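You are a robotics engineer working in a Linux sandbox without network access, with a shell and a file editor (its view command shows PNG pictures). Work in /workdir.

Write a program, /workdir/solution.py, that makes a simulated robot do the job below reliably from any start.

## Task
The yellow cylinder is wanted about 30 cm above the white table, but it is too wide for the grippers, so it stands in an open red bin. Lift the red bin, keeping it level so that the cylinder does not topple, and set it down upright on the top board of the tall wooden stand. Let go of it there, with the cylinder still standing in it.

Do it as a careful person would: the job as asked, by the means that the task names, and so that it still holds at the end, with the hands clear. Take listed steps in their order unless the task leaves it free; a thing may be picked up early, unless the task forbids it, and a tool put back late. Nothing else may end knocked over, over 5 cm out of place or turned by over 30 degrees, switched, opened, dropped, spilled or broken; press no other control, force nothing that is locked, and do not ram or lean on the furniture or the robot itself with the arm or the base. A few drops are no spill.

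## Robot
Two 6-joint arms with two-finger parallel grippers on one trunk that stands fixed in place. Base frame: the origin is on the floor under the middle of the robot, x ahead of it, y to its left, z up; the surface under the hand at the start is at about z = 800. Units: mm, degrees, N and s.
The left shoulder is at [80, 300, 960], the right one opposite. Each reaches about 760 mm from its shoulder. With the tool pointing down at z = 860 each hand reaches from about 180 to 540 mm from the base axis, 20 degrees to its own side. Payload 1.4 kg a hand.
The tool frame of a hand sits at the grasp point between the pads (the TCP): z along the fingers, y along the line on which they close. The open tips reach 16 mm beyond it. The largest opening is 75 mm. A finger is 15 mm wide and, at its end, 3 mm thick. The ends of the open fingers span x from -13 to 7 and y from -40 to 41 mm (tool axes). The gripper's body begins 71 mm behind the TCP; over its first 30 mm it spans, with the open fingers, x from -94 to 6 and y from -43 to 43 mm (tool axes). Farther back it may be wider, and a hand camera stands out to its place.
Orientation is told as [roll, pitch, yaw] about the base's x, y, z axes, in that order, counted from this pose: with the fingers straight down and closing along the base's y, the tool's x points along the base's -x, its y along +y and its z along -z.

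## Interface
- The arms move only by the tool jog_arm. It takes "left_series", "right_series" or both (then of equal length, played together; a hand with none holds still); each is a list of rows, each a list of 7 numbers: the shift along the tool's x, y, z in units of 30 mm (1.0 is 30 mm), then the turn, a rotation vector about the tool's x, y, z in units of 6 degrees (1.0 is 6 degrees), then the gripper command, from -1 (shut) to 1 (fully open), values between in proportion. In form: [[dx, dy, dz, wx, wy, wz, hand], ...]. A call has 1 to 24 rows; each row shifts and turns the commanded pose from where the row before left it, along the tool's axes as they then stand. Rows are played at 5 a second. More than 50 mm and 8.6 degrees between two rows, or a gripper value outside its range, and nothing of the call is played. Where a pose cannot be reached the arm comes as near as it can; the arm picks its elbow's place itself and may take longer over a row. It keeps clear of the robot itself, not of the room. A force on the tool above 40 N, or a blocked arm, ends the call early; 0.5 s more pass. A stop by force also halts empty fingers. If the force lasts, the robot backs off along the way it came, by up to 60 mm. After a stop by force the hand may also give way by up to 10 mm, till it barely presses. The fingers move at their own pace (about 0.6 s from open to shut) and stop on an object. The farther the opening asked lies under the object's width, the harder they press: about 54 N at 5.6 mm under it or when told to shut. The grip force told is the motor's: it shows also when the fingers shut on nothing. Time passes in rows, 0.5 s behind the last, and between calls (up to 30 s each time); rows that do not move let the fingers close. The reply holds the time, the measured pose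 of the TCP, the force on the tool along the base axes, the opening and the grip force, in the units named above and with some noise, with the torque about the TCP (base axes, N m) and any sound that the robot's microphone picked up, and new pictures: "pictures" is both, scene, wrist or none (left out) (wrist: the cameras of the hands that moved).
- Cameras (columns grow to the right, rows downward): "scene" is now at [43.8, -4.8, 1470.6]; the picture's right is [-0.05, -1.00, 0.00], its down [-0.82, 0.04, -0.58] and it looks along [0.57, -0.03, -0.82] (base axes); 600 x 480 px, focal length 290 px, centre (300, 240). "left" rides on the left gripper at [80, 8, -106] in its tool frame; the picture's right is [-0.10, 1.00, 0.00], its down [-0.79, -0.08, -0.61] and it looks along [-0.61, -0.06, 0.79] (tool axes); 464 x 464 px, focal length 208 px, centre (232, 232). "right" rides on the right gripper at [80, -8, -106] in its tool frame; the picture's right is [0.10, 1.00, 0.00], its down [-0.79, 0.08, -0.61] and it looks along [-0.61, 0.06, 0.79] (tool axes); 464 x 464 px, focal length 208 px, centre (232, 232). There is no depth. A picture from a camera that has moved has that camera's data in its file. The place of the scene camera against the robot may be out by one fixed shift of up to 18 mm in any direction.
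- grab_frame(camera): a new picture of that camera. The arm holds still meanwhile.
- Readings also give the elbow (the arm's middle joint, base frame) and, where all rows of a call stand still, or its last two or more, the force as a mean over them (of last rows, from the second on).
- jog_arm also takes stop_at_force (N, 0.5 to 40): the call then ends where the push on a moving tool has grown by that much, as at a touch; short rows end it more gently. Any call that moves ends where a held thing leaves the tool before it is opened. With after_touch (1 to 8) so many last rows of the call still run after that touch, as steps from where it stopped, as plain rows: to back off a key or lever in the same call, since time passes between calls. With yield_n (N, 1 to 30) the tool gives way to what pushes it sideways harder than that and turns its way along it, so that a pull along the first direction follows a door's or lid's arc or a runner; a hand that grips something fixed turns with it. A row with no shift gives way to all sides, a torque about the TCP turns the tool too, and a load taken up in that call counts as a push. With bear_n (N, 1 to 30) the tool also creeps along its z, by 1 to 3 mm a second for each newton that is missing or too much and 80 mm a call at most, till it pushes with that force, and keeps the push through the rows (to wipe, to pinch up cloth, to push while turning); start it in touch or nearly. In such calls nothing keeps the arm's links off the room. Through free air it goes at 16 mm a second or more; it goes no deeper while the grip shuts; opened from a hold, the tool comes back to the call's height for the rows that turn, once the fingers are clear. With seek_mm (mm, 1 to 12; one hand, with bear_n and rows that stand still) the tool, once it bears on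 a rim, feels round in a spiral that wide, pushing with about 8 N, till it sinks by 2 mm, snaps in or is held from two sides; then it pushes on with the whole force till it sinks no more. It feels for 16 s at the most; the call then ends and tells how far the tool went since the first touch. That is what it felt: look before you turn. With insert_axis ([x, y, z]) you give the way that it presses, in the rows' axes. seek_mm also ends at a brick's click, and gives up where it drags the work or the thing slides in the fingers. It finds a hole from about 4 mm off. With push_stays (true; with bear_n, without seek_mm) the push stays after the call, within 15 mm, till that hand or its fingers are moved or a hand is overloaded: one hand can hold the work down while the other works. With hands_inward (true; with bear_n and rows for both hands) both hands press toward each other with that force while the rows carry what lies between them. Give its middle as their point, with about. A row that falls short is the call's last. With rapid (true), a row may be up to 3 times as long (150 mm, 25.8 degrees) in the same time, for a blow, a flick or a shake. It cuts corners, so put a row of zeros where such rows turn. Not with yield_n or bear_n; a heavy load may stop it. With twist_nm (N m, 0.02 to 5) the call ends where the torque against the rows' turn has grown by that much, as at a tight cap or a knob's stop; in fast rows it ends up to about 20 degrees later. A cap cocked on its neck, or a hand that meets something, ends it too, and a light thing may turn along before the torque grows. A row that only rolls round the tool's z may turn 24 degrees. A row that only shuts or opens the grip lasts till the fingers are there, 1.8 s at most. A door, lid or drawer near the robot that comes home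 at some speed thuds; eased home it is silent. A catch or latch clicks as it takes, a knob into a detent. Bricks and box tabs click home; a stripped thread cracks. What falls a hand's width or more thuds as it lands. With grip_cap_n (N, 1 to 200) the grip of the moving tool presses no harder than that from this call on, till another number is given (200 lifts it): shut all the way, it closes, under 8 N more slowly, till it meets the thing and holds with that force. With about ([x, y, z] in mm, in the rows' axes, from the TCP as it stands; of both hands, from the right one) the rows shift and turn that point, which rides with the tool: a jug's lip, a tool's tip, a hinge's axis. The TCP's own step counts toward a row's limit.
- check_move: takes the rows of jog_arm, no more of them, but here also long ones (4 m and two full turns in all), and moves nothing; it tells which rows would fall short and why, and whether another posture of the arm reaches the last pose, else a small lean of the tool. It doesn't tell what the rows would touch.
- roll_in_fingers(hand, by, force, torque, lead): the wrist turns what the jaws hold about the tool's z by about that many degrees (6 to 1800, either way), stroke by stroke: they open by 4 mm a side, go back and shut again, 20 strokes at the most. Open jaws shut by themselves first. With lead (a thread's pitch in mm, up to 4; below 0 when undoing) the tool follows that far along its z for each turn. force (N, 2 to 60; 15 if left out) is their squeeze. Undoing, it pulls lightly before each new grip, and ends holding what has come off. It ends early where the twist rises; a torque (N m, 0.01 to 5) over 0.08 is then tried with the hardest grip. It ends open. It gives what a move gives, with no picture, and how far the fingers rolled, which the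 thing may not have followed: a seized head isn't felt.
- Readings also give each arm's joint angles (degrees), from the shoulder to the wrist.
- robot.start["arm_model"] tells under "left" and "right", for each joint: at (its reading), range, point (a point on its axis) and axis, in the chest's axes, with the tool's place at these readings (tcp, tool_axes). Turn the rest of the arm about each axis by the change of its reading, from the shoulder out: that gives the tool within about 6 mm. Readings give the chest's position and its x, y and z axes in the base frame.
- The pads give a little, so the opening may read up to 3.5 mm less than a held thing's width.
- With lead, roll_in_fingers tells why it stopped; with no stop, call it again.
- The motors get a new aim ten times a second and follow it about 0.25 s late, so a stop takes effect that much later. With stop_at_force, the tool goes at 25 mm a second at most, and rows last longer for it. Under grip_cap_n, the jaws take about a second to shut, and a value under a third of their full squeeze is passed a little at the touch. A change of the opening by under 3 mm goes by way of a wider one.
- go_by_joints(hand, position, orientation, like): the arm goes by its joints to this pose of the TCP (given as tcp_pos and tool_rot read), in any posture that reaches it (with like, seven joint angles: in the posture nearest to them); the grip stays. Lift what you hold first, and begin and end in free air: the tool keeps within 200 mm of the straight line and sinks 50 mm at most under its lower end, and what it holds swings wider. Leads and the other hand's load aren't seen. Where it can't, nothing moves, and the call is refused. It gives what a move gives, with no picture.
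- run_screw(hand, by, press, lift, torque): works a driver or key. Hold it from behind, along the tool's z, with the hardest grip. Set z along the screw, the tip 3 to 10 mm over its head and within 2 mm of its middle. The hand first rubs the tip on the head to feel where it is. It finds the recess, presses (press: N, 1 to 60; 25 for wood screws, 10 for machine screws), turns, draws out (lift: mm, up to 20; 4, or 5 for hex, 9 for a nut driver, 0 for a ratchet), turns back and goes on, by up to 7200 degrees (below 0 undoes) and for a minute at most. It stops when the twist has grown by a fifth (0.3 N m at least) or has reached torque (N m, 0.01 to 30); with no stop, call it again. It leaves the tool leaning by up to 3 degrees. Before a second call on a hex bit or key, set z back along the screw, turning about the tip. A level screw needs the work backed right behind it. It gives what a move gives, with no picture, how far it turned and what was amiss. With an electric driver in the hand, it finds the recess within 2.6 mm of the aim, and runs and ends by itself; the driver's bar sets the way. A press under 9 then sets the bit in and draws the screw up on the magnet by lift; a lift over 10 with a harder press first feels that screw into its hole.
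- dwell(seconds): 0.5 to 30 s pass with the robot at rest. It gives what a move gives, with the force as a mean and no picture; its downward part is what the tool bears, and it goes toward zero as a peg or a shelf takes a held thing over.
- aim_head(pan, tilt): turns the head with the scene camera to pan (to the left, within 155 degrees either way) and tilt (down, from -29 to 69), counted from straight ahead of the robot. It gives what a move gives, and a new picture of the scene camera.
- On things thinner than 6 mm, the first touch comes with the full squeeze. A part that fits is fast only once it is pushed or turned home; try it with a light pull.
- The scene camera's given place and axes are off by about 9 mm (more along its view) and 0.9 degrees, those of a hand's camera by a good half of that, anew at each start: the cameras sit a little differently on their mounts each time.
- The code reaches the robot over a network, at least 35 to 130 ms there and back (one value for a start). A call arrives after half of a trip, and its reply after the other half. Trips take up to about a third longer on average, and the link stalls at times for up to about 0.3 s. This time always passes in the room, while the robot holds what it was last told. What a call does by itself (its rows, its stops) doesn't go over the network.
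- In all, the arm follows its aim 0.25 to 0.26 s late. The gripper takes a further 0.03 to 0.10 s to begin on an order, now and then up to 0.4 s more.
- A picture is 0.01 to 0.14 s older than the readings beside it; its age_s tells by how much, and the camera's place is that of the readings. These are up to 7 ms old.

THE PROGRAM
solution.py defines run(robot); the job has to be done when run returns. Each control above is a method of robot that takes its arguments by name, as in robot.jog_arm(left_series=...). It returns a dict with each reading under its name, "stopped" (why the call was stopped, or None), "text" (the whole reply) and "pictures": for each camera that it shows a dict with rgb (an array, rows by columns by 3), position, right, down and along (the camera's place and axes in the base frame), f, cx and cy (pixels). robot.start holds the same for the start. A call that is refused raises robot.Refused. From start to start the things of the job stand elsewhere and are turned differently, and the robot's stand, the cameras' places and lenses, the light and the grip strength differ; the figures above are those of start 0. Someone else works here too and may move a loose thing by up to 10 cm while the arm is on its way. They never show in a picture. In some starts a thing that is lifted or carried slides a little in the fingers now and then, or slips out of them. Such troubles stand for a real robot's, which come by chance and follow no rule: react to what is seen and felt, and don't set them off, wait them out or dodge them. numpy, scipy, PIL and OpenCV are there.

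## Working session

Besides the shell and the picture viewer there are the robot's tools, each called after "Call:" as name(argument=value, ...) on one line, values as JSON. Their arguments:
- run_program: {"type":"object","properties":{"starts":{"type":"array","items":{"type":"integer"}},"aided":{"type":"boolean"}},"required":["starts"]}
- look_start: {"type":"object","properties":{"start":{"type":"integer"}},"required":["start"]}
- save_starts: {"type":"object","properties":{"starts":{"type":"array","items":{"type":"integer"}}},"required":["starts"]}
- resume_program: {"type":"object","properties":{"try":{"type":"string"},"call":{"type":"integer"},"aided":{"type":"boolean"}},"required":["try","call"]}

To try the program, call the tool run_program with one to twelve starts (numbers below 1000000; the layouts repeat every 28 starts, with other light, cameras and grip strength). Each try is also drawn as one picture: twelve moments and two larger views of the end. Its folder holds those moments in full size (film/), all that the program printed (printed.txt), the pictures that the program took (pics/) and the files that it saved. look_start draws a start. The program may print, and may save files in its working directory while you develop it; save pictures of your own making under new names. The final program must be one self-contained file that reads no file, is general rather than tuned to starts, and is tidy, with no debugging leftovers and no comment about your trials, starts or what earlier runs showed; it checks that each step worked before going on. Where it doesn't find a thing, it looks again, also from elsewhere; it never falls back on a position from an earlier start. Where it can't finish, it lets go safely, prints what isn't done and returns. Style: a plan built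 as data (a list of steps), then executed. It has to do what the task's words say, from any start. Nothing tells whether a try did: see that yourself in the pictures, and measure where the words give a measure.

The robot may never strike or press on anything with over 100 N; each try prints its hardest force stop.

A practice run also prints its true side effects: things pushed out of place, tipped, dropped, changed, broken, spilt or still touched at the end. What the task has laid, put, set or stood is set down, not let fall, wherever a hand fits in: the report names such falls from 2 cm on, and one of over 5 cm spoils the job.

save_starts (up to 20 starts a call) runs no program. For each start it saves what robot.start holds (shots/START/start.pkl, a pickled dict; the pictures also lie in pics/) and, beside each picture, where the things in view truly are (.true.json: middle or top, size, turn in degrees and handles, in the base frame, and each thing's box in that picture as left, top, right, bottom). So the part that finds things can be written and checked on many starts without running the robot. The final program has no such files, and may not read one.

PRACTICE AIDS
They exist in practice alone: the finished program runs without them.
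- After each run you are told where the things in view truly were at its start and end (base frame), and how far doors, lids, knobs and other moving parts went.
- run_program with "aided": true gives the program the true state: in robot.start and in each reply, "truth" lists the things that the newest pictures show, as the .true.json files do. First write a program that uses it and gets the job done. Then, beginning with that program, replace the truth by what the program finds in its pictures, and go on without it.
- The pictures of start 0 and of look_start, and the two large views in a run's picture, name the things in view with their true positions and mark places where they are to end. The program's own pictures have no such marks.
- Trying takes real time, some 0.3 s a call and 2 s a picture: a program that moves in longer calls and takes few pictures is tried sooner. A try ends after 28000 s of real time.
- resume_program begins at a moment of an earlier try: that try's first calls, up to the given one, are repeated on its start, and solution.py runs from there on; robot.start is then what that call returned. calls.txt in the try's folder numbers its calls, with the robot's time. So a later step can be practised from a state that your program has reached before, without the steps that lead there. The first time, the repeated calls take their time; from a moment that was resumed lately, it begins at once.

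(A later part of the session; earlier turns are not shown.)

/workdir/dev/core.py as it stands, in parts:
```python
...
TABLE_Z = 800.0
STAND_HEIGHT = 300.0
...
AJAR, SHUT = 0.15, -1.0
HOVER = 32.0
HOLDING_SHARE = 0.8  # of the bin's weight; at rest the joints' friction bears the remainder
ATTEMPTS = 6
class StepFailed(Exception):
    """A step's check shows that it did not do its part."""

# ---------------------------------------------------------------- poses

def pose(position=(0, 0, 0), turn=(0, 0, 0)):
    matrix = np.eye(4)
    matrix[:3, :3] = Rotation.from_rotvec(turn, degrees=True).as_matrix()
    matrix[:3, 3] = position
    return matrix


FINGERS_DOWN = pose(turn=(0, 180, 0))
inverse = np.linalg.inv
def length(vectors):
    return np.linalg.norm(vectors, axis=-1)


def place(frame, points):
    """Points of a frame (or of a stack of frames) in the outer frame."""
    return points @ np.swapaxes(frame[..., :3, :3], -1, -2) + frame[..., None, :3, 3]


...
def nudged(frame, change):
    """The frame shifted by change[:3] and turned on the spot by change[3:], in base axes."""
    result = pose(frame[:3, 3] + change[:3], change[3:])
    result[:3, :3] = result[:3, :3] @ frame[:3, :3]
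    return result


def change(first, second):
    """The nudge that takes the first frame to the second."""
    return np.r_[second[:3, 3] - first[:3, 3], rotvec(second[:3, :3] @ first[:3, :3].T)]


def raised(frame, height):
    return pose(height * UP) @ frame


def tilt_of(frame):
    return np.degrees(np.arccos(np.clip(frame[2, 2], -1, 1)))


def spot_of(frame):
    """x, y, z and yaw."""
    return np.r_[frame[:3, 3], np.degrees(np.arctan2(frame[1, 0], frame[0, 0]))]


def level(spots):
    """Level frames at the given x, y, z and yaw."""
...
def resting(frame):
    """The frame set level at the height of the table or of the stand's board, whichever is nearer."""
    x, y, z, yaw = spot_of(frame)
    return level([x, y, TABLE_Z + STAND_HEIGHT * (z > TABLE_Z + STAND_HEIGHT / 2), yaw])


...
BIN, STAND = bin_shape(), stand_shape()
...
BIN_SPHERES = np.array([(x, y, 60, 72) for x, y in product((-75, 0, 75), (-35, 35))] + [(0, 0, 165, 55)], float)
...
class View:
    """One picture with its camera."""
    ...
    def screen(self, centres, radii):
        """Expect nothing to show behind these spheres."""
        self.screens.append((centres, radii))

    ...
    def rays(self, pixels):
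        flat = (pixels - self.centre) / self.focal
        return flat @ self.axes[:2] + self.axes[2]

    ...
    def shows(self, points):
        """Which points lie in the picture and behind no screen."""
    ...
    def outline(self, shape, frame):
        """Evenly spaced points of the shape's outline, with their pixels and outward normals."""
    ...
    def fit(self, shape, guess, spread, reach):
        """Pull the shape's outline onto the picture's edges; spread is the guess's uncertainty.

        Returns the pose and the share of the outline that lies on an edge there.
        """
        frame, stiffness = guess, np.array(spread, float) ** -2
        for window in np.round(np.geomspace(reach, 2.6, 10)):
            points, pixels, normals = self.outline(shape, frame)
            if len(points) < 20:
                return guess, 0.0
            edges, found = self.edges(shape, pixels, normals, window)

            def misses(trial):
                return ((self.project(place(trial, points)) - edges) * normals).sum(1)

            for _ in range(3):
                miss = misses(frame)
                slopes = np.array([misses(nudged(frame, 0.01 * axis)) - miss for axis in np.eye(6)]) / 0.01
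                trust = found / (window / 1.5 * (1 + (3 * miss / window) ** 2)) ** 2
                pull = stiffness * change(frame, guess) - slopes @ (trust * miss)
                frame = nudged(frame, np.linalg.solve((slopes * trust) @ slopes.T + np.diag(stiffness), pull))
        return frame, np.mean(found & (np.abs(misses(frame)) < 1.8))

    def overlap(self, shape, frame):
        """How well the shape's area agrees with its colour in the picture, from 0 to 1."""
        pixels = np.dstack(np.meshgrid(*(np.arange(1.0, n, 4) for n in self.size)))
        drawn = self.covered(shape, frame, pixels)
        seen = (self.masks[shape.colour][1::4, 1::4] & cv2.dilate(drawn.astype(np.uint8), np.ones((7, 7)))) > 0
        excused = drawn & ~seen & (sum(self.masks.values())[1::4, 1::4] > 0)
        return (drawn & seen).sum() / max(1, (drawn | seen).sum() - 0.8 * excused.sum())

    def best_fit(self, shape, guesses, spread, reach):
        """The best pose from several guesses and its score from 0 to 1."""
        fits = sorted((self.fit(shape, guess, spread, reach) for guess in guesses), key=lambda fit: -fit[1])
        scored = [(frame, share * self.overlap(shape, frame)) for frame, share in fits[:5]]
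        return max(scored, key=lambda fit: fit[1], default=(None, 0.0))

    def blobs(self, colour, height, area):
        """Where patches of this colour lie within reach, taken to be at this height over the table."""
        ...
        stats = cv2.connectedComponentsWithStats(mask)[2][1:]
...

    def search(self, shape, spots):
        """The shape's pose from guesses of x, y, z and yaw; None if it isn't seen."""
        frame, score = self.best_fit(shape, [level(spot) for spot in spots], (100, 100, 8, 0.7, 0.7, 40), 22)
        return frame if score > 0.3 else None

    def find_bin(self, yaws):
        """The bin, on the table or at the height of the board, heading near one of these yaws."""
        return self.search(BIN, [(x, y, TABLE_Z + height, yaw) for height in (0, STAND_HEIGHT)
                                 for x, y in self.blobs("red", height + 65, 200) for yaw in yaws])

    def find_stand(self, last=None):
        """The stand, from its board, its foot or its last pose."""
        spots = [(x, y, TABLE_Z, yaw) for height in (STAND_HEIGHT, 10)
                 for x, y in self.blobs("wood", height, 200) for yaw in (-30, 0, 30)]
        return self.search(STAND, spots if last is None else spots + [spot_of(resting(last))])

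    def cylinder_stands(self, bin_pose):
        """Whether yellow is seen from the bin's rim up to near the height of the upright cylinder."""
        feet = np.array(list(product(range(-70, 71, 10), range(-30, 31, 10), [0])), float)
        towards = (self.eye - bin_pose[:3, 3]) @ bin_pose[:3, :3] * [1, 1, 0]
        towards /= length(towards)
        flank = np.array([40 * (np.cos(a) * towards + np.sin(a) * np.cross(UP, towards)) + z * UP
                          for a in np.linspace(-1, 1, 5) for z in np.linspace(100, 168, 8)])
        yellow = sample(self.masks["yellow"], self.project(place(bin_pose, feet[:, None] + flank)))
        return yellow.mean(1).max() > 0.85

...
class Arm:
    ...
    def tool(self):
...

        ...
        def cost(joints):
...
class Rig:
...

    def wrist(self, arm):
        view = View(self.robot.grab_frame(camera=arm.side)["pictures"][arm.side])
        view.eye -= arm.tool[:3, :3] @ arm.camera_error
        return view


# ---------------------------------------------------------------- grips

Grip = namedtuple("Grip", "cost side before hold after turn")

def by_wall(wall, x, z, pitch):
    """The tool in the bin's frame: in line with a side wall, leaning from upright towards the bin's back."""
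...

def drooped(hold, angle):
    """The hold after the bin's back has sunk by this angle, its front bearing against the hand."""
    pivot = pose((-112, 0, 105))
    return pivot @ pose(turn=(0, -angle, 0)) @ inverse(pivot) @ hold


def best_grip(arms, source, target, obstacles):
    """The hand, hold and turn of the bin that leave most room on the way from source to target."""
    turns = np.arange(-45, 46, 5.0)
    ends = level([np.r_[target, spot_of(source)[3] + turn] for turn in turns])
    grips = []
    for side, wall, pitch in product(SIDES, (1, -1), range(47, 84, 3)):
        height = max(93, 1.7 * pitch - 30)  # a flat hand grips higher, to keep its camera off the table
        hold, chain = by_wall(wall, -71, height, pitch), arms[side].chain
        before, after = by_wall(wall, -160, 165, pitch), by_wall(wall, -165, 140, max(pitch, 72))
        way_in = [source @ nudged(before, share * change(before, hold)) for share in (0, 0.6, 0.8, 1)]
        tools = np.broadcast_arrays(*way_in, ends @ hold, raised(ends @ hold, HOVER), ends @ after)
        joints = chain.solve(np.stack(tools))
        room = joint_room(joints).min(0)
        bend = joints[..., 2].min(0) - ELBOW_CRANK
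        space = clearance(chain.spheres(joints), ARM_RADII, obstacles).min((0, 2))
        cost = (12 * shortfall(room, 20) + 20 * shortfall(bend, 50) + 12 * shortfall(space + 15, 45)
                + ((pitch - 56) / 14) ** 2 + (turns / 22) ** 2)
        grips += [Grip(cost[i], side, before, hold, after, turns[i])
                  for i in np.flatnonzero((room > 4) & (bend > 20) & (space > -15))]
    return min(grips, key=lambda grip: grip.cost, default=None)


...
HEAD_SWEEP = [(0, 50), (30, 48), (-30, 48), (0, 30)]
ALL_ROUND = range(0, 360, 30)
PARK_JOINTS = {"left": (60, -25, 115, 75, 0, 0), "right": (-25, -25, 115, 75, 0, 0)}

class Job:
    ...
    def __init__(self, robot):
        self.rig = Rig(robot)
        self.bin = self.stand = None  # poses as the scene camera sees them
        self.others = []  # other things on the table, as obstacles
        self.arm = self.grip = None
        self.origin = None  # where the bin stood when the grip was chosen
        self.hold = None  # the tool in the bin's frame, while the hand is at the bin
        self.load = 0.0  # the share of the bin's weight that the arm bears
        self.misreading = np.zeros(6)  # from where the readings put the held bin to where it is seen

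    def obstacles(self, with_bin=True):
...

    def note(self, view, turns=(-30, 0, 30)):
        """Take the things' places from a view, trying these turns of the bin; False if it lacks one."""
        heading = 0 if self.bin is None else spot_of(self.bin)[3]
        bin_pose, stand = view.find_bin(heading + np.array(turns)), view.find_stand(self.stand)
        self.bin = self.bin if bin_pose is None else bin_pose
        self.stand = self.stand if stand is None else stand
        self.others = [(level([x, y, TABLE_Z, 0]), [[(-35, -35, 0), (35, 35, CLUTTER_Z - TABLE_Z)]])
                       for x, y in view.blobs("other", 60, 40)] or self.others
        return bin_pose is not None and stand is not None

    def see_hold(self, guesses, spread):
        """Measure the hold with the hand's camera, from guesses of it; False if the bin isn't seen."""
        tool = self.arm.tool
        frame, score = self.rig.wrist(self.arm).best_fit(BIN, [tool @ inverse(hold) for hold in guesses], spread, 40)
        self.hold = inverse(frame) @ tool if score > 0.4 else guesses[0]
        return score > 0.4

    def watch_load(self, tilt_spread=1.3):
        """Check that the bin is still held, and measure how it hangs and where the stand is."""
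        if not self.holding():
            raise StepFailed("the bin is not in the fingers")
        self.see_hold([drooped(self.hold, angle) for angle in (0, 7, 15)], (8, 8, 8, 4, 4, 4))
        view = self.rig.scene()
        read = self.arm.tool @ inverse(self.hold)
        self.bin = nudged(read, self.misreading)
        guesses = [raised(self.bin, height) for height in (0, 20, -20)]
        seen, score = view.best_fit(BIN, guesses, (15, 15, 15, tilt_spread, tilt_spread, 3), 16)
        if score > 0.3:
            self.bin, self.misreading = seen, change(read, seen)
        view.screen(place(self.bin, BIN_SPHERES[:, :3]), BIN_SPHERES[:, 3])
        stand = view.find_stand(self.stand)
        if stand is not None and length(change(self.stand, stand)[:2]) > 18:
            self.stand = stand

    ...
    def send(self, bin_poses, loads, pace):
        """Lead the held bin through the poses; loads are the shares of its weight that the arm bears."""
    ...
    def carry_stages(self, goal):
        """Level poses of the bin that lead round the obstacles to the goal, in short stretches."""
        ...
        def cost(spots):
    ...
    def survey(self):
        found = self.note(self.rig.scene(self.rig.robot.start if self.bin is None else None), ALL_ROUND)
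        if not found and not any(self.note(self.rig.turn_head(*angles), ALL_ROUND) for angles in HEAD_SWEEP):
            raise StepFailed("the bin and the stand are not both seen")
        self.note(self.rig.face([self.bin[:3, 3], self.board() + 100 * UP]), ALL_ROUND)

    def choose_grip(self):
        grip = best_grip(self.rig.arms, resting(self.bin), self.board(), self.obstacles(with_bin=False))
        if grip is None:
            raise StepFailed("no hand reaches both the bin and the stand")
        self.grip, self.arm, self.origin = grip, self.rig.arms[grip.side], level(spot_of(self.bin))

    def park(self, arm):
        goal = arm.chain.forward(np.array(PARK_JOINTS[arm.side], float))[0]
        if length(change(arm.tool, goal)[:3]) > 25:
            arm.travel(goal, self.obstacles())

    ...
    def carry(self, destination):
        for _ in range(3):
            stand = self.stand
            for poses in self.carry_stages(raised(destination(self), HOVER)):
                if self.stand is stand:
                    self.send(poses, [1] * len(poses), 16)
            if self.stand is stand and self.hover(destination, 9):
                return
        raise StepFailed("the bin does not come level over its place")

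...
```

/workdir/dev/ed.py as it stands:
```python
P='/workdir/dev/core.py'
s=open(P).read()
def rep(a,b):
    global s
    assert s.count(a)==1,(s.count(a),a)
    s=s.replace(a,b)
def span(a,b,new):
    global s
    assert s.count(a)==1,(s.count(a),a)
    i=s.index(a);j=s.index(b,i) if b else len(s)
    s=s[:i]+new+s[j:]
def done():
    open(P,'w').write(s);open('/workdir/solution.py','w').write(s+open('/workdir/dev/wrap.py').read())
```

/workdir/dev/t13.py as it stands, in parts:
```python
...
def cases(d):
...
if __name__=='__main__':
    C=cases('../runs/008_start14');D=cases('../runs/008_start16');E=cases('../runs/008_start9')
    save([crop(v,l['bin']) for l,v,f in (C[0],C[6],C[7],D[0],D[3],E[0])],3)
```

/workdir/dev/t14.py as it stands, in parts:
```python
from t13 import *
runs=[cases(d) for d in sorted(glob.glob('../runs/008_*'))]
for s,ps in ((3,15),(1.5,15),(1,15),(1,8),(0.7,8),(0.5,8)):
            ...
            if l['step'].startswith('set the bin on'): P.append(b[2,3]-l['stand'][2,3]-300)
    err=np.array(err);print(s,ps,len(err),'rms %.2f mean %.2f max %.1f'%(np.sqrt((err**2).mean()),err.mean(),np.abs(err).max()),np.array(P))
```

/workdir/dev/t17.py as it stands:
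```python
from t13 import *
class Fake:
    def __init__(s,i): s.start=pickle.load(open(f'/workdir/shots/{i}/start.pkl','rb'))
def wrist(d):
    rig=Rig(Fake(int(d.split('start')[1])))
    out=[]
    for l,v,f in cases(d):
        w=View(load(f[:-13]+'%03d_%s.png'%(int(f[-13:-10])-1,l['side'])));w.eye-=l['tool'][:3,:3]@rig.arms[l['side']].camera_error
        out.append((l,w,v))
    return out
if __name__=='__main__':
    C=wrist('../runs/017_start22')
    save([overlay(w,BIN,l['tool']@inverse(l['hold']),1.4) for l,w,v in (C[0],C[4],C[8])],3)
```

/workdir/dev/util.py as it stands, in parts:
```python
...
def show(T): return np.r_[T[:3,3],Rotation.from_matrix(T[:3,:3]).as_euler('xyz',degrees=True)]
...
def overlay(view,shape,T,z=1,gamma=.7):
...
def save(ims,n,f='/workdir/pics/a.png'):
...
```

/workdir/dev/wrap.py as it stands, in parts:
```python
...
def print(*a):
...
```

View /workdir/pics/a.png

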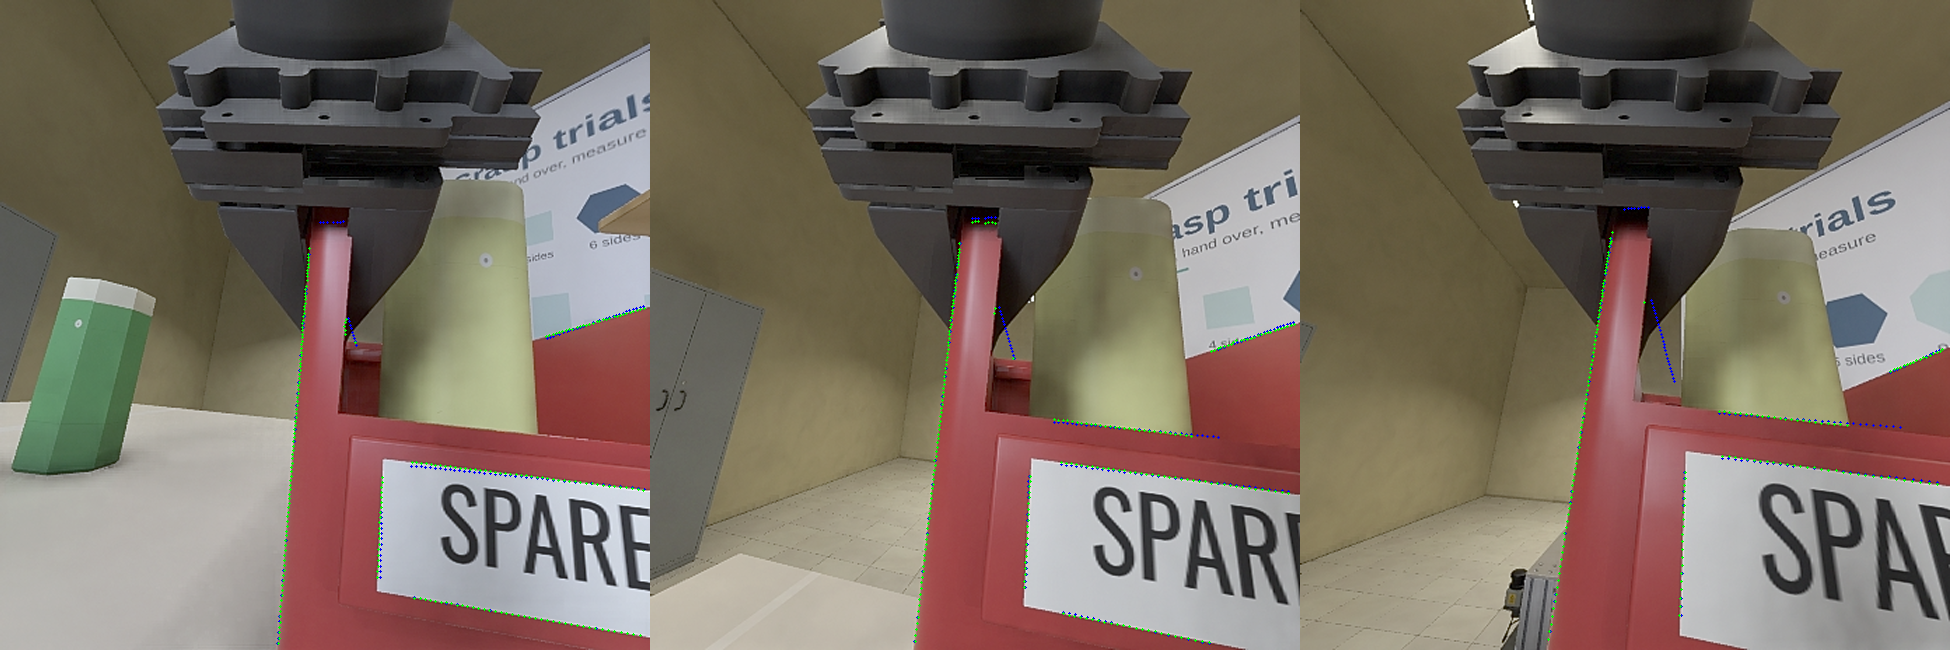

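```bash
cd /workdir/dev; python - <<'E'
from ed import *
rep('''        excused = drawn & ~seen & (sum(self.masks.values())[1::4, 1::4] > 0)
        return (drawn & seen).sum() / max(1, (drawn | seen).sum() - 0.8 * excused.sum())
''','''        missing = drawn & ~seen
        hidden = ~self.shows(self.eye + 2000 * self.rays(pixels[missing]))
        hidden |= sum(self.masks.values())[1::4, 1::4][missing] > 0
        return (drawn & seen).sum() / max(1, (drawn | seen).sum() - 0.8 * hidden.sum())
''')
span('''    def search(self''','''    def cylinder_stands''','''    def search(self, shape, spots):
        """The shape's best pose and its score, from guesses of x, y, z and yaw."""
        return self.best_fit(shape, [level(spot) for spot in spots], (100, 100, 8, 0.7, 0.7, 40), 22)

    def find_bin(self, yaws):
        """The bin on the table or at the height of the board, heading near one of these yaws; or None."""
        frame, score = self.search(BIN, [(x, y, TABLE_Z + height, yaw) for height in (0, STAND_HEIGHT)
                                         for x, y in self.blobs("red", height + 65, 200) for yaw in yaws])
        return frame if score > SEEN else None

    def find_stand(self, last, within):
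        """The stand, or None. A place up to within from its last one must fit clearly better than that."""
        spots = [(x, y, TABLE_Z, yaw) for height in (STAND_HEIGHT, 10) for x, y in self.blobs("wood", height, 200)
                 for yaw in (-30, 0, 30) if last is None or length(last[:2, 3] - (x, y)) < within]
        frame, score = self.search(STAND, spots)
        kept, kept_score = self.search(STAND, [] if last is None else [spot_of(resting(last))])
        if score < 1.2 * kept_score + 0.1:
            frame, score = kept, kept_score
        return frame if score > SEEN else None

''')
rep('''HOVER = 32.0
HOLDING_SHARE = 0.8 ''','''HOVER, CARRY_HEIGHT = 30.0, 50.0  # of the bin over its place
SEEN = 0.33  # the least score of a fit that counts
MOVED_AT_MOST = 160.0
HOLDING_SHARE = 0.87 ''')
span('''    def wrist(self''','''# ------------''','''    def wrist(self, arm):
        """A view of the hand's camera, in the tool's frame."""
        view = View(self.robot.grab_frame(camera=arm.side)["pictures"][arm.side])
        turn, position = arm.tool[:3, :3], arm.tool[:3, 3]
        view.eye, view.axes = (view.eye - position) @ turn - arm.camera_error, view.axes @ turn
        return view


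''')
span('''def drooped(''','''def best_grip''','''def clamped(hold, droop):
    """The hold with the fingers shut flat on the wall, after the bin's back has sunk by this angle."""
    wall, pitch = np.sign(hold[1, 3]), np.degrees(np.arctan2(hold[0, 2], -hold[2, 2]))
    flat = nudged(by_wall(wall, hold[0, 3], hold[2, 3], pitch), np.r_[np.zeros(5), 2 * wall])
    pivot = pose((-112, 0, 105))
    return pivot @ pose(turn=(0, -droop, 0)) @ inverse(pivot) @ flat


''')
rep("raised(ends @ hold, HOVER)","raised(ends @ hold, CARRY_HEIGHT)")
span('''    def note(self''','''        self.bin = self.bin if''','''    def note(self, view, afresh=False):
        """Take the things' places from a view, like their last ones unless afresh; False if it lacks one."""
        bin_pose = view.find_bin(range(0, 360, 30) if afresh else spot_of(self.bin)[3] + np.array([-30, 0, 30]))
        stand = view.find_stand(self.stand, np.inf if afresh else MOVED_AT_MOST)
''')
rep('''ALL_ROUND = range(0, 360, 30)
''','')
import ed; ed.s=ed.s.replace(", ALL_ROUND)",", afresh=True)")
span('''        tool = self.arm.tool
        frame, score = self.rig.wrist''','''        return score > 0.4''','''        frame, score = self.rig.wrist(self.arm).best_fit(BIN, inverse(guesses), spread, 40)
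        self.hold = inverse(frame) if score > 0.4 else guesses[0]
''')
rep("[drooped(self.hold, angle) for angle in (0, 7, 15)], (8, 8, 8, 4, 4, 4)","[clamped(self.hold, droop) for droop in (0, 7, 15)], (8, 8, 8, 0.2, 4, 0.2)")
rep('''        if score > 0.3:
''','''        if score > SEEN:
''')
rep("stand = view.find_stand(self.stand)\n","stand = view.find_stand(self.stand, MOVED_AT_MOST)\n")
rep("self.carry_stages(raised(destination(self), HOVER))","self.carry_stages(raised(destination(self), CARRY_HEIGHT))")
done()
E
cat > t18.py <<'E'
from t17 import *
ds=sorted(glob.glob('../runs/017_*'))+['../runs/008_start9','../runs/008_start14','../runs/008_start16','../runs/007_start5','../runs/007_start3']
ds=[d for d in ds if not d.endswith('start11')]
runs=[wrist(d) for d in ds]
for C in runs:
  for l,w,v in C:
    R=l['tool'][:3,:3];w.eye=(w.eye-l['tool'][:3,3])@R;w.axes=w.axes@R
for r,t0 in ((.2,1.3),(.1,1.3),(.2,2),(.4,1.3)):
    err=[];ez=[]
    for d,C in zip(ds,runs):
        row=[]
        for l,w,v in C:
            t=t0
            if l['step'].startswith('grip'): hold=l['hold']
            fr,sc=w.best_fit(BIN,inverse([clamped(hold,a) for a in (0,7,15)]),(8,8,8,r,4,r),40);hold=inverse(fr)
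            read=l['tool']@inverse(hold)
            if l['step'].startswith('grip'):
                mis=change(read,level(spot_of(l['bin'])));t=.3
            b=nudged(read,mis)
            seen,score=v.best_fit(BIN,[b,raised(b,20),raised(b,-20)],(15,15,15,t,t,3),16)
            if score>SEEN: mis=change(read,seen);b=seen
            tr=[t for t in l['truth'] or [] if t[0]=='parts']
            if tr and t!=.3: err.append(tilt_of(b)-tr[0][3])
            h=Rotation.from_matrix((hold@FINGERS_DOWN)[:3,:3]).as_euler('yxz',degrees=True)
            row.append('%.0f/%.0f s%.0f,%.0f t%.0f/%s|'%(-h[0],h[2],sc*100,score*100,tilt_of(b),tr and tr[0][3]))
        if (r,t0)==(.2,1.3): print(d[8:],*row)
    err=np.array(err);print(r,t0,len(err),'rms %.2f mean %.2f max %.1f'%(np.sqrt((err**2).mean()),err.mean(),np.abs(err).max()))
E
python t18.py
```

```text
017_start0 62/-2 s90,71 t0/0| 62/-2 s87,65 t2/2| 62/-2 s87,76 t1/1| 62/-2 s89,75 t0/1| 66/-2 s89,84 t2/2| 66/-2 s90,85 t1/2| 66/-2 s89,90 t1/1| 66/-2 s88,95 t6/5| 66/-2 s89,87 t4/5| 66/-2 s89,90 t2/3| 66/-2 s90,88 t0/1| 66/-2 s90,85 t1/0|
017_start12 62/2 s72,68 t0/0| 77/2 s20,53 t13/1| 76/2 s19,47 t16/6| 75/2 s19,51 t14/5| 74/2 s19,26 t12/4| 75/2 s20,36 t12/4| 74/2 s19,49 t12/5| 81/2 s18,27 t17/4| 81/2 s20,28 t17/4| 81/2 s20,24 t15/2| 80/2 s18,37 t14/2|
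017_start14 56/-2 s74,66 t0/0| 56/-2 s74,57 t3/3| 56/-2 s75,63 t2/1| 56/-2 s77,69 t1/0| 60/-2 s75,79 t5/4| 61/-2 s71,86 t1/2| 60/-2 s70,79 t1/1| 60/-2 s71,90 t1/1| 61/-2 s69,85 t0/0|
017_start22 65/2 s60,60 t0/0| 66/2 s60,59 t1/2| 66/2 s60,56 t1/2| 71/2 s57,29 t6/6| 71/2 s56,65 t3/3| 75/2 s58,86 t6/7| 78/2 s59,86 t7/8| 79/2 s54,87 t5/6| 82/2 s59,89 t6/7| 82/2 s57,86 t3/3| 81/2 s56,84 t2/3|
017_start23 72/2 s80,84 t0/0| 74/2 s52,85 t2/1| 75/2 s50,80 t0/1| 74/2 s49,78 t1/2| 79/2 s48,81 t3/3| 78/2 s45,69 t1/2| 79/2 s41,83 t2/3| 78/2 s43,81 t1/2| 78/2 s42,82 t1/1|
017_start26 56/-2 s79,49 t0/0| 57/-2 s74,37 t2/3| 57/-2 s77,37 t2/1| 60/-2 s75,19 t3/2| 60/-2 s74,15 t1/1| 60/-2 s70,52 t3/2| 62/-2 s70,65 t4/2| 62/-2 s71,79 t1/1| 62/-2 s73,78 t0/0|
017_start9 72/-2 s83,34 t0/0| 69/-2 s40,25 t3/4| 78/-2 s41,22 t3/2| 78/-2 s39,23 t3/0| 78/-2 s45,49 t2/1| 78/-2 s39,57 t2/1| 79/-2 s32,64 t3/2| 80/-2 s41,55 t2/1| 81/-2 s39,66 t2/1| 80/-2 s40,60 t2/1| 80/-2 s40,57 t2/3|
008_start9 72/-2 s79,34 t0/0| 73/-2 s47,31 t2/1| 74/-2 s51,32 t4/2| 73/-2 s55,62 t4/3| 73/-2 s51,72 t2/1| 77/-2 s41,87 t4/4| 82/-2 s42,75 t4/3| 82/-2 s41,60 t2/4| 83/-2 s39,74 t3/1| 89/-2 s38,80 t1/2|
008_start14 56/-2 s59,59 t0/0| 57/-2 s62,70 t3/2| 57/-2 s57,49 t0/0| 56/-2 s58,50 t0/0| 57/-2 s61,57 t3/2| 57/-2 s61,61 t4/3| 57/-2 s64,64 t4/4| 57/-2 s62,76 t4/4| 57/-2 s56,84 t3/4| 61/-2 s53,85 t3/3| 61/-2 s58,89 t1/2| 61/-2 s59,87 t0/1|
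008_start16 66/-2 s63,44 t0/0| 66/-2 s68,50 t2/2| 66/-2 s68,38 t1/1| 66/-2 s66,37 t3/2| 66/-2 s76,29 t4/4| 66/-2 s74,72 t3/3| 66/-2 s61,87 t2/2| 66/-2 s65,83 t1/2| 66/-2 s67,89 t1/2| 66/-2 s69,88 t1/1|
007_start5 62/2 s85,63 t0/0| 62/2 s88,62 t0/1| 62/2 s90,46 t2/2| 62/2 s88,23 t6/6| 62/2 s89,69 t6/7| 62/2 s90,81 t2/3| 62/2 s89,84 t1/0| 62/2 s88,82 t1/1|
007_start3 71/2 s81,80 t0/0| 73/2 s65,79 t1/1| 72/2 s68,82 t1/1| 73/2 s61,79 t1/0| 73/2 s62,87 t0/0| 73/2 s64,76 t0/1| 73/2 s53,84 t1/1| 74/2 s52,85 t1/0| 74/2 s56,90 t1/0|
0.2 1.3 107 rms 3.33 mean 1.01 max 12.6
0.1 1.3 107 rms 3.89 mean 1.43 max 12.7
0.2 2 107 rms 2.84 mean 0.74 max 11.8
0.4 1.3 107 rms 2.76 mean 0.81 max 12.1
```

```bash
cd /workdir/dev; cat > t19.py <<'E'
from t13 import *
ds=[d for d in sorted(glob.glob('../runs/017_*'))+sorted(glob.glob('../runs/008_*')) if not d.endswith('start11')]
rng=np.random.default_rng(0)
for d in ds:
    C=cases(d);a=[];b=[]
    for l,v,f in C:
        true=C[0][0]['stand']
        v.screen(place(l['bin'],BIN_SPHERES[:,:3]),BIN_SPHERES[:,3])
        s=v.find_stand(true,160);a.append('-' if s is None else '%.0f'%length(change(true,s)[:2]))
        an=rng.uniform(0,6.3);r=rng.choice([35,60,100])
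        s=v.find_stand(nudged(true,np.r_[r*np.cos(an),r*np.sin(an),0,0,0,0]),160);b.append('-' if s is None else '%.0f'%length(change(true,s)[:2]))
    print(d[8:],*a,'|',*b)
E
python t19.py
```

```text
017_start0 1 1 2 1 0 0 0 0 0 0 1 0 | 1 1 2 7 0 0 0 0 1 0 1 0
017_start12 1 2 1 1 4 11 15 13 15 14 14 | 1 2 1 1 5 12 16 11 14 14 14
017_start14 1 1 1 1 37 2 2 2 2 | 1 1 1 1 37 2 2 2 2
017_start22 1 1 2 5 3 1 1 0 0 0 1 | 1 1 2 6 2 1 1 0 0 0 1
017_start23 0 0 0 0 0 1 5 16 17 | 0 0 1 0 0 1 5 16 17
017_start26 1 1 0 0 15 1 1 1 1 | 1 1 1 0 15 1 1 2 1
017_start9 0 0 0 0 1 3 1 1 0 0 0 | 0 0 0 0 1 3 1 1 0 0 1
008_start10 1 0 0 5 14 8 8 9 6 | 1 1 1 7 14 9 8 10 6
008_start12 13 1 2 1 9 13 13 12 14 | 14 1 2 1 11 13 12 13 13
008_start13 0 0 0 0 0 3 5 5 6 | 0 0 0 0 0 3 5 5 6
008_start14 2 1 1 0 1 1 1 8 2 2 2 2 | 2 1 1 0 1 1 1 8 2 2 2 2
008_start15 0 0 5 14 2 3 1 3 | 0 0 5 14 2 3 1 3
008_start16 2 5 0 1 2 1 1 0 0 0 | 2 5 0 0 2 1 1 0 0 0
008_start17 0 0 1 1 7 12 12 3 6 4 | 1 0 1 1 7 12 6 3 7 4
skip ../runs/008_start18 8 9
008_start18 |
008_start6 2 2 2 3 4 0 0 1 | 2 3 2 4 4 0 1 1
008_start7 0 1 0 2 12 9 16 10 11 | 0 1 0 3 12 9 16 9 12
008_start9 0 0 0 1 3 0 1 1 1 0 | 1 0 0 1 3 0 0 1 1 1
```

```bash
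cd /workdir/dev; python - <<'E'
from ed import *
span('''        frame, score = self.search(STAND, spots)''','''    def cylinder_stands''','''        frame, score = self.search(STAND, spots if last is None else spots + [spot_of(resting(last))])
        kept, kept_score = self.best_fit(STAND, [] if last is None else [last], (2, 2, 2, 0.2, 0.2, 1), 5)
        if score < 1.2 * kept_score + 0.1:
            frame, score = kept, kept_score
        return frame if score > SEEN else None

''')
done()
E
sed -i 's/^for r,t0 in .*/for r,t0 in ((.7,1.5),(1,1.5),(2,1.5),(4,1.5),(4,3)):/; s/if (r,t0)==(.2,1.3)/if (r,t0)==(1,1.5) and d[-2:] in ("12","22","t9","23")/' t18.py; sed -i 's/np.zeros(5), 2 \* wall/np.zeros(5), 3 * wall/' core.py; (python t18.py > o18.txt &) ; python t19.py; sleep 5; cat o18.txt
```

```text
017_start0 0 0 0 0 0 0 0 0 0 0 0 0 | 1 1 2 3 0 0 0 0 0 0 0 0
017_start12 0 0 0 0 0 1 0 0 0 0 0 | 1 2 1 1 5 12 15 11 14 13 14
017_start14 0 0 0 0 37 0 0 0 0 | 1 1 1 1 37 2 2 2 2
017_start22 0 0 0 0 0 0 0 0 0 0 0 | 1 1 2 5 3 0 1 0 0 0 1
017_start23 0 0 0 0 0 0 0 0 0 | 0 0 1 0 0 1 5 16 17
017_start26 1 0 0 0 0 0 0 0 0 | 1 1 0 0 16 1 1 1 1
017_start9 0 0 0 0 0 0 0 0 0 0 0 | 0 0 0 0 1 3 1 1 0 0 0
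008_start10 0 0 0 0 0 0 1 0 0 | 1 0 0 6 13 9 8 9 6
008_start12 0 0 0 0 1 0 1 1 0 | 13 1 2 1 11 13 12 12 13
008_start13 0 0 0 0 0 0 0 0 0 | 0 0 0 0 0 3 5 5 6
008_start14 0 0 0 0 0 0 0 0 0 0 0 0 | 2 1 1 0 1 1 1 7 2 2 2 2
008_start15 0 0 0 0 0 0 0 0 | 0 0 5 14 2 3 1 3
008_start16 0 0 0 0 0 0 1 1 0 0 | 2 5 0 0 2 1 1 0 0 0
008_start17 0 0 0 0 0 0 1 1 0 1 | 1 0 0 1 7 11 6 3 6 4
skip ../runs/008_start18 8 9
008_start18 |
008_start6 0 0 0 0 0 0 0 0 | 2 3 2 4 4 0 1 1
008_start7 0 0 0 0 0 1 1 1 0 | 0 2 0 3 12 9 16 9 11
008_start9 0 0 0 0 0 0 0 0 0 0 | 0 0 0 1 3 0 0 0 0 0
```

```bash
cd /workdir/dev; cat > t20.py <<'E'
from t13 import *
C=cases('../runs/017_start14');l,v,f=C[4];true=C[0][0]['stand']
v.screen(place(l['bin'],BIN_SPHERES[:,:3]),BIN_SPHERES[:,3])
s=v.find_stand(true,160)
for T in (true,s): print(show(T),v.fit(STAND,T,(2,2,2,.2,.2,1),5)[1],v.overlap(STAND,T),len(v.outline(STAND,T)[0]))
save([overlay(v,STAND,T,2)[200:700,400:1100] for T in (true,s)],2)
E
python t20.py; sleep 20; cat o18.txt
```

```text
[ 477.2 -188.3  798.1   -0.7    0.1    0.1] 0.0 0.6740837696335079 18
[ 478.4 -225.4  800.2    0.     0.    -3.5] 0.7777777777777778 0.577922077922078 27
```

View /workdir/pics/a.png

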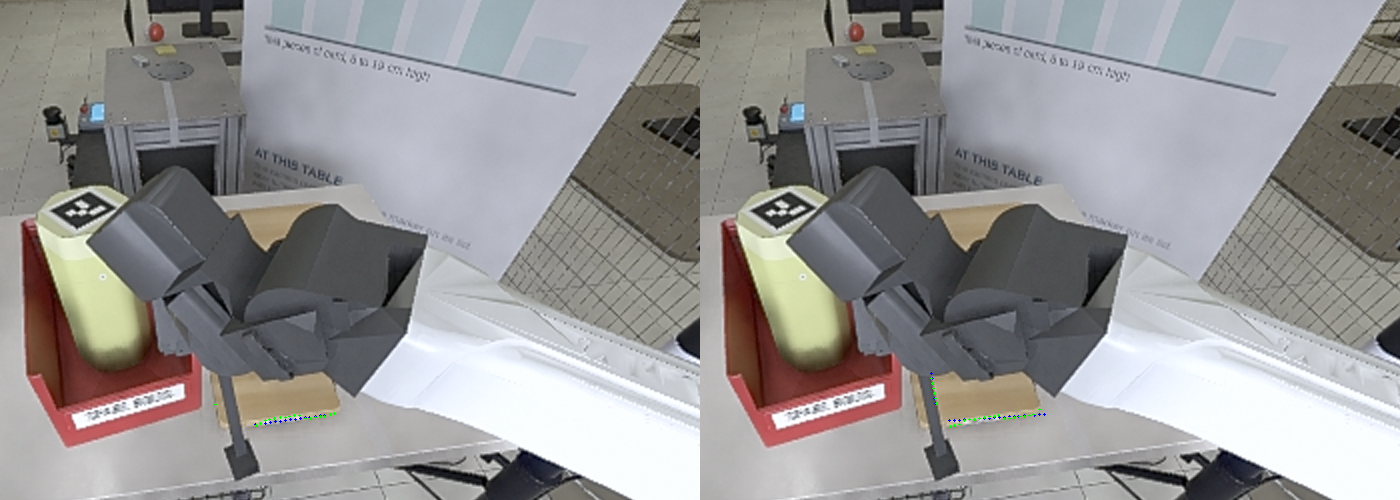

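```bash
cd /workdir/dev; python - <<'E'
from ed import *
rep("if len(points) < 20:","if len(points) < 8:")
rep("np.mean(found & (np.abs(misses(frame)) < 1.8))","np.sum(found & (np.abs(misses(frame)) < 1.8)) / (len(points) + 10)")
rep("Returns the pose and the share of the outline that lies on an edge there.","Returns the pose and the share of the outline that lies on an edge there, less if little shows.")
done()
E
python t19.py | cut -d'|' -f1 | tr '\n' ';'; echo; cat o18.txt
```

```text
017_start0 0 0 0 0 0 0 0 0 0 0 0 0 ;017_start12 0 0 0 0 0 - 0 0 0 0 0 ;017_start14 0 0 0 0 0 0 0 0 0 ;017_start22 0 0 0 0 0 0 0 0 0 0 0 ;017_start23 0 0 0 0 0 0 0 0 0 ;017_start26 1 0 0 0 0 0 0 0 0 ;017_start9 0 0 0 0 0 0 0 0 0 0 0 ;008_start10 0 0 0 0 0 0 1 0 0 ;008_start12 0 0 0 0 1 0 1 1 0 ;008_start13 0 0 0 0 0 0 0 0 0 ;008_start14 0 0 0 0 0 0 0 0 0 0 0 0 ;008_start15 0 0 0 0 0 0 0 0 ;008_start16 0 0 0 0 0 0 1 1 0 0 ;008_start17 0 0 0 0 0 0 1 1 0 1 ;skip ../runs/008_start18 8 9;008_start18 ;008_start6 0 0 0 0 0 0 0 0 ;008_start7 0 0 0 0 0 1 1 1 0 ;008_start9 0 0 0 0 0 0 0 0 0 0 ;
```

```bash
cd /workdir/dev; sleep 45; cat o18.txt; pgrep -f t18
```

```text
0.7 1.5 107 rms 3.43 mean 0.76 max 14.8
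017_start12 62/3 s67,68 t0/0| 68/3 s20,60 t5/1| 83/3 s20,27 t24/6| 89/3 s21,23 t28/5| 89/3 s21,9 t26/4| 88/3 s21,26 t26/4| 88/3 s20,21 t26/5| 87/3 s20,18 t24/4| 87/3 s21,17 t24/4| 86/3 s21,16 t21/2| 86/3 s21,24 t21/2|
017_start22 65/3 s64,60 t0/0| 66/5 s82,58 t1/2| 66/4 s78,55 t1/2| 72/3 s69,29 t6/6| 72/3 s69,65 t4/3| 74/4 s69,88 t5/7| 78/3 s62,88 t7/8| 78/3 s61,88 t5/6| 79/3 s60,90 t6/7| 80/4 s63,86 t3/3| 80/4 s67,86 t3/3|
017_start23 71/2 s79,84 t0/0| 71/3 s73,84 t2/1| 74/4 s54,79 t1/1| 73/3 s57,79 t1/2| 75/3 s78,83 t1/3| 77/3 s51,70 t2/2| 77/3 s50,81 t2/3| 77/3 s49,81 t1/2| 77/3 s48,83 t0/1|
017_start9 71/-2 s84,34 t0/0| 75/-3 s64,30 t4/4| 75/-3 s79,22 t1/2| 76/-3 s66,22 t2/0| 75/-3 s63,53 t2/1| 75/-3 s65,59 t1/1| 76/-3 s74,68 t1/2| 77/-3 s64,58 t0/1| 77/-3 s65,66 t0/1| 77/-3 s65,64 t0/1| 77/-3 s78,63 t2/3|
008_start9 71/-1 s86,34 t0/0| 71/-2 s79,33 t1/1| 71/-2 s87,29 t3/2| 71/-2 s82,60 t4/3| 70/-2 s79,75 t1/1| 75/-2 s76,88 t3/4| 78/-3 s80,77 t2/3| 84/-3 s74,80 t4/4| 84/-3 s73,83 t1/1| 86/-2 s55,83 t1/2|
1 1.5 107 rms 6.02 mean 1.56 max 23.3
2 1.5 107 rms 11.03 mean 2.65 max 56.3
4 1.5 107 rms 13.06 mean 3.40 max 58.1
4 3 107 rms 12.90 mean 3.47 max 57.5
```

```bash
cd /workdir/dev; cat > t20.py <<'E'
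from t17 import *
C=wrist('../runs/017_start12')
ims=[overlay(w,BIN,l['tool']@inverse(l['hold']),1.2) for l,w,v in (C[0],C[1],C[8])]
ims+=[cv2.resize(np.dstack([w.masks['red']*255]*3),None,fx=1.2,fy=1.2)[::-1,::-1] for l,w,v in (C[0],C[1],C[8])]
save(ims,3)
E
python t20.py
```

```text
(no output)
```

View /workdir/pics/a.png

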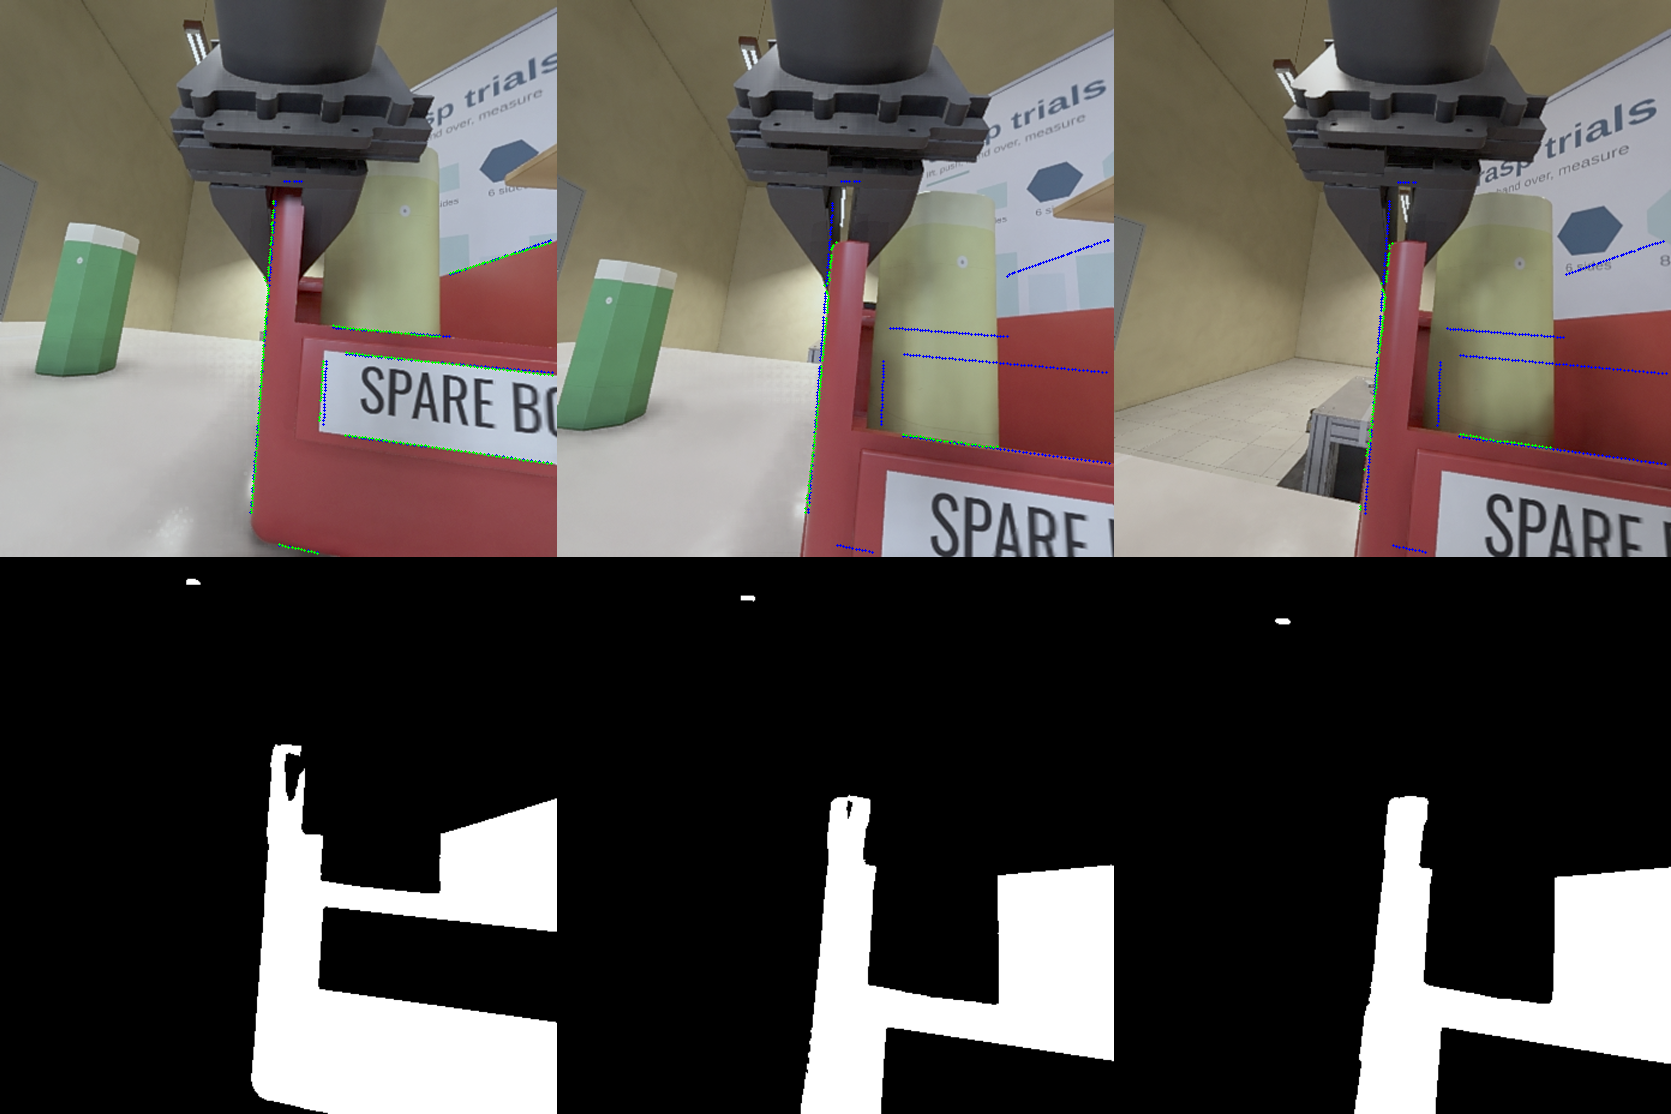

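```bash
cd /workdir/dev; python - <<'E'
from ed import *
span('''def clamped(''','''    wall, pitch =''','''def slid(hold, droop, drop):
    """The hold of shut fingers after the bin has tipped back by an angle and sunk by a length."""
''')
rep("by_wall(wall, hold[0, 3], hold[2, 3], pitch)","by_wall(wall, hold[0, 3], hold[2, 3] + drop, pitch)")
rep("[clamped(self.hold, droop) for droop in (0, 7, 15)], (8, 8, 8, 0.2, 4, 0.2)","[slid(self.hold, *slide) for slide in SLIDES], (8, 8, 8, 1.2, 4, 1.2)")
rep('''PARK_JOINTS =''','''SLIDES = [(0, 0), (7, 0), (15, 0), (3, 12), (3, 24), (14, 14)]
PARK_JOINTS =''')
rep('''                if self.stand is stand:
                    self.send(poses''','''                if self.hold[2, 3] > 110 and self.bin[2, 3] < destination(self)[2, 3] - 100:
                    raise StepFailed("the bin has slid down to the fingertips")
                if self.stand is stand:
                    self.send(poses''')
rep('''                + ((pitch - 56) / 14) ** 2 + (turns / 22) ** 2)''','''                + ((pitch - 56) / 14) ** 2 + (turns / 22) ** 2 + doubts[side, wall])''')
rep("def best_grip(arms, source, target, obstacles):","def best_grip(arms, source, target, obstacles, doubts):")
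rep('''way from source to target."""''','''way from source to target.

    doubts are added costs, by hand and wall.
    """''')
rep('"cost side before hold after turn"','"cost side wall before hold after turn"')
rep("Grip(cost[i], side, before","Grip(cost[i], side, wall, before")
rep("self.obstacles(with_bin=False))\n        if grip is None","self.obstacles(with_bin=False), self.doubts)\n        if grip is None")
rep('''        self.origin = None ''','''        # a hand's camera looks along the outside of the wall on its own side, and measures best there
        self.doubts = {("left", 1): 0, ("left", -1): 3, ("right", 1): 3, ("right", -1): 0}
        self.origin = None ''')
rep('''    def park(self, arm):''','''    def doubt_grip(self):
        self.doubts[self.grip.side, self.grip.wall] += 2.5

    def park(self, arm):''')
done()
E
sed -i 's/inverse(\[clamped(hold,a) for a in (0,7,15)\]),(8,8,8,r,4,r),40);hold=inverse(fr)/inverse([slid(hold,*a) for a in SLIDES]),(8,8,8,r,4,r),40);hold=inverse(fr) if sc>.4 else hold/; s/^for r,t0 in .*/for r,t0 in eval(sys.argv[1]):/; s/==(1,1.5)/==(1.2,1.5)/; s/%(-h\[0\],h\[2\],/%(-h[0],hold[2,3],/' t18.py; (OMP_NUM_THREADS=1 python t18.py "((.7,1.5),(2,1.5))" > o18.txt &); OMP_NUM_THREADS=1 python t18.py "((1.2,1.5),(1.2,2.2))"; sleep 5; cat o18.txt
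```

```text
017_start12 62/89 s66,60 t0/0| 65/124 s78,53 t1/1| 65/124 s79,36 t6/6| 65/123 s81,41 t4/5| 65/124 s80,30 t3/4| 65/124 s81,58 t4/4| 65/124 s81,66 t5/5| 65/124 s76,74 t2/4| 65/123 s82,75 t2/4| 65/123 s82,74 t1/2| 65/123 s85,79 t0/2|
017_start22 66/96 s78,51 t0/0| 66/95 s79,47 t1/2| 66/96 s78,45 t1/2| 71/100 s67,22 t5/6| 71/100 s68,56 t3/3| 74/101 s68,81 t5/7| 78/105 s59,80 t7/8| 78/105 s59,80 t5/6| 80/105 s60,80 t6/7| 80/106 s62,77 t3/3| 80/105 s60,75 t3/3|
017_start23 71/94 s77,77 t0/0| 73/98 s52,72 t2/1| 73/98 s51,70 t1/1| 73/98 s55,73 t1/2| 76/98 s79,77 t1/3| 77/101 s49,64 t2/2| 78/101 s48,74 t2/3| 77/101 s47,76 t1/2| 77/101 s46,76 t1/1|
017_start9 71/93 s83,29 t0/0| 75/111 s63,26 t3/4| 75/111 s77,18 t1/2| 75/112 s73,18 t1/0| 74/110 s72,47 t2/1| 75/111 s70,53 t0/1| 76/111 s72,63 t1/2| 77/113 s68,55 t0/1| 77/113 s61,61 t0/1| 77/113 s63,58 t0/1| 77/112 s77,58 t2/3|
008_start9 71/97 s83,28 t0/0| 72/97 s84,27 t0/1| 71/97 s85,25 t3/2| 71/97 s84,55 t4/3| 71/96 s83,69 t1/1| 75/99 s74,82 t3/4| 78/101 s77,71 t3/3| 84/107 s72,75 t4/4| 84/107 s72,74 t1/1| 86/109 s55,75 t2/2|
1.2 1.5 107 rms 0.89 mean -0.24 max 2.1
1.2 2.2 107 rms 0.93 mean -0.17 max 2.3
0.7 1.5 107 rms 0.83 mean -0.30 max 2.1
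2 1.5 107 rms 1.01 mean -0.23 max 2.6
```

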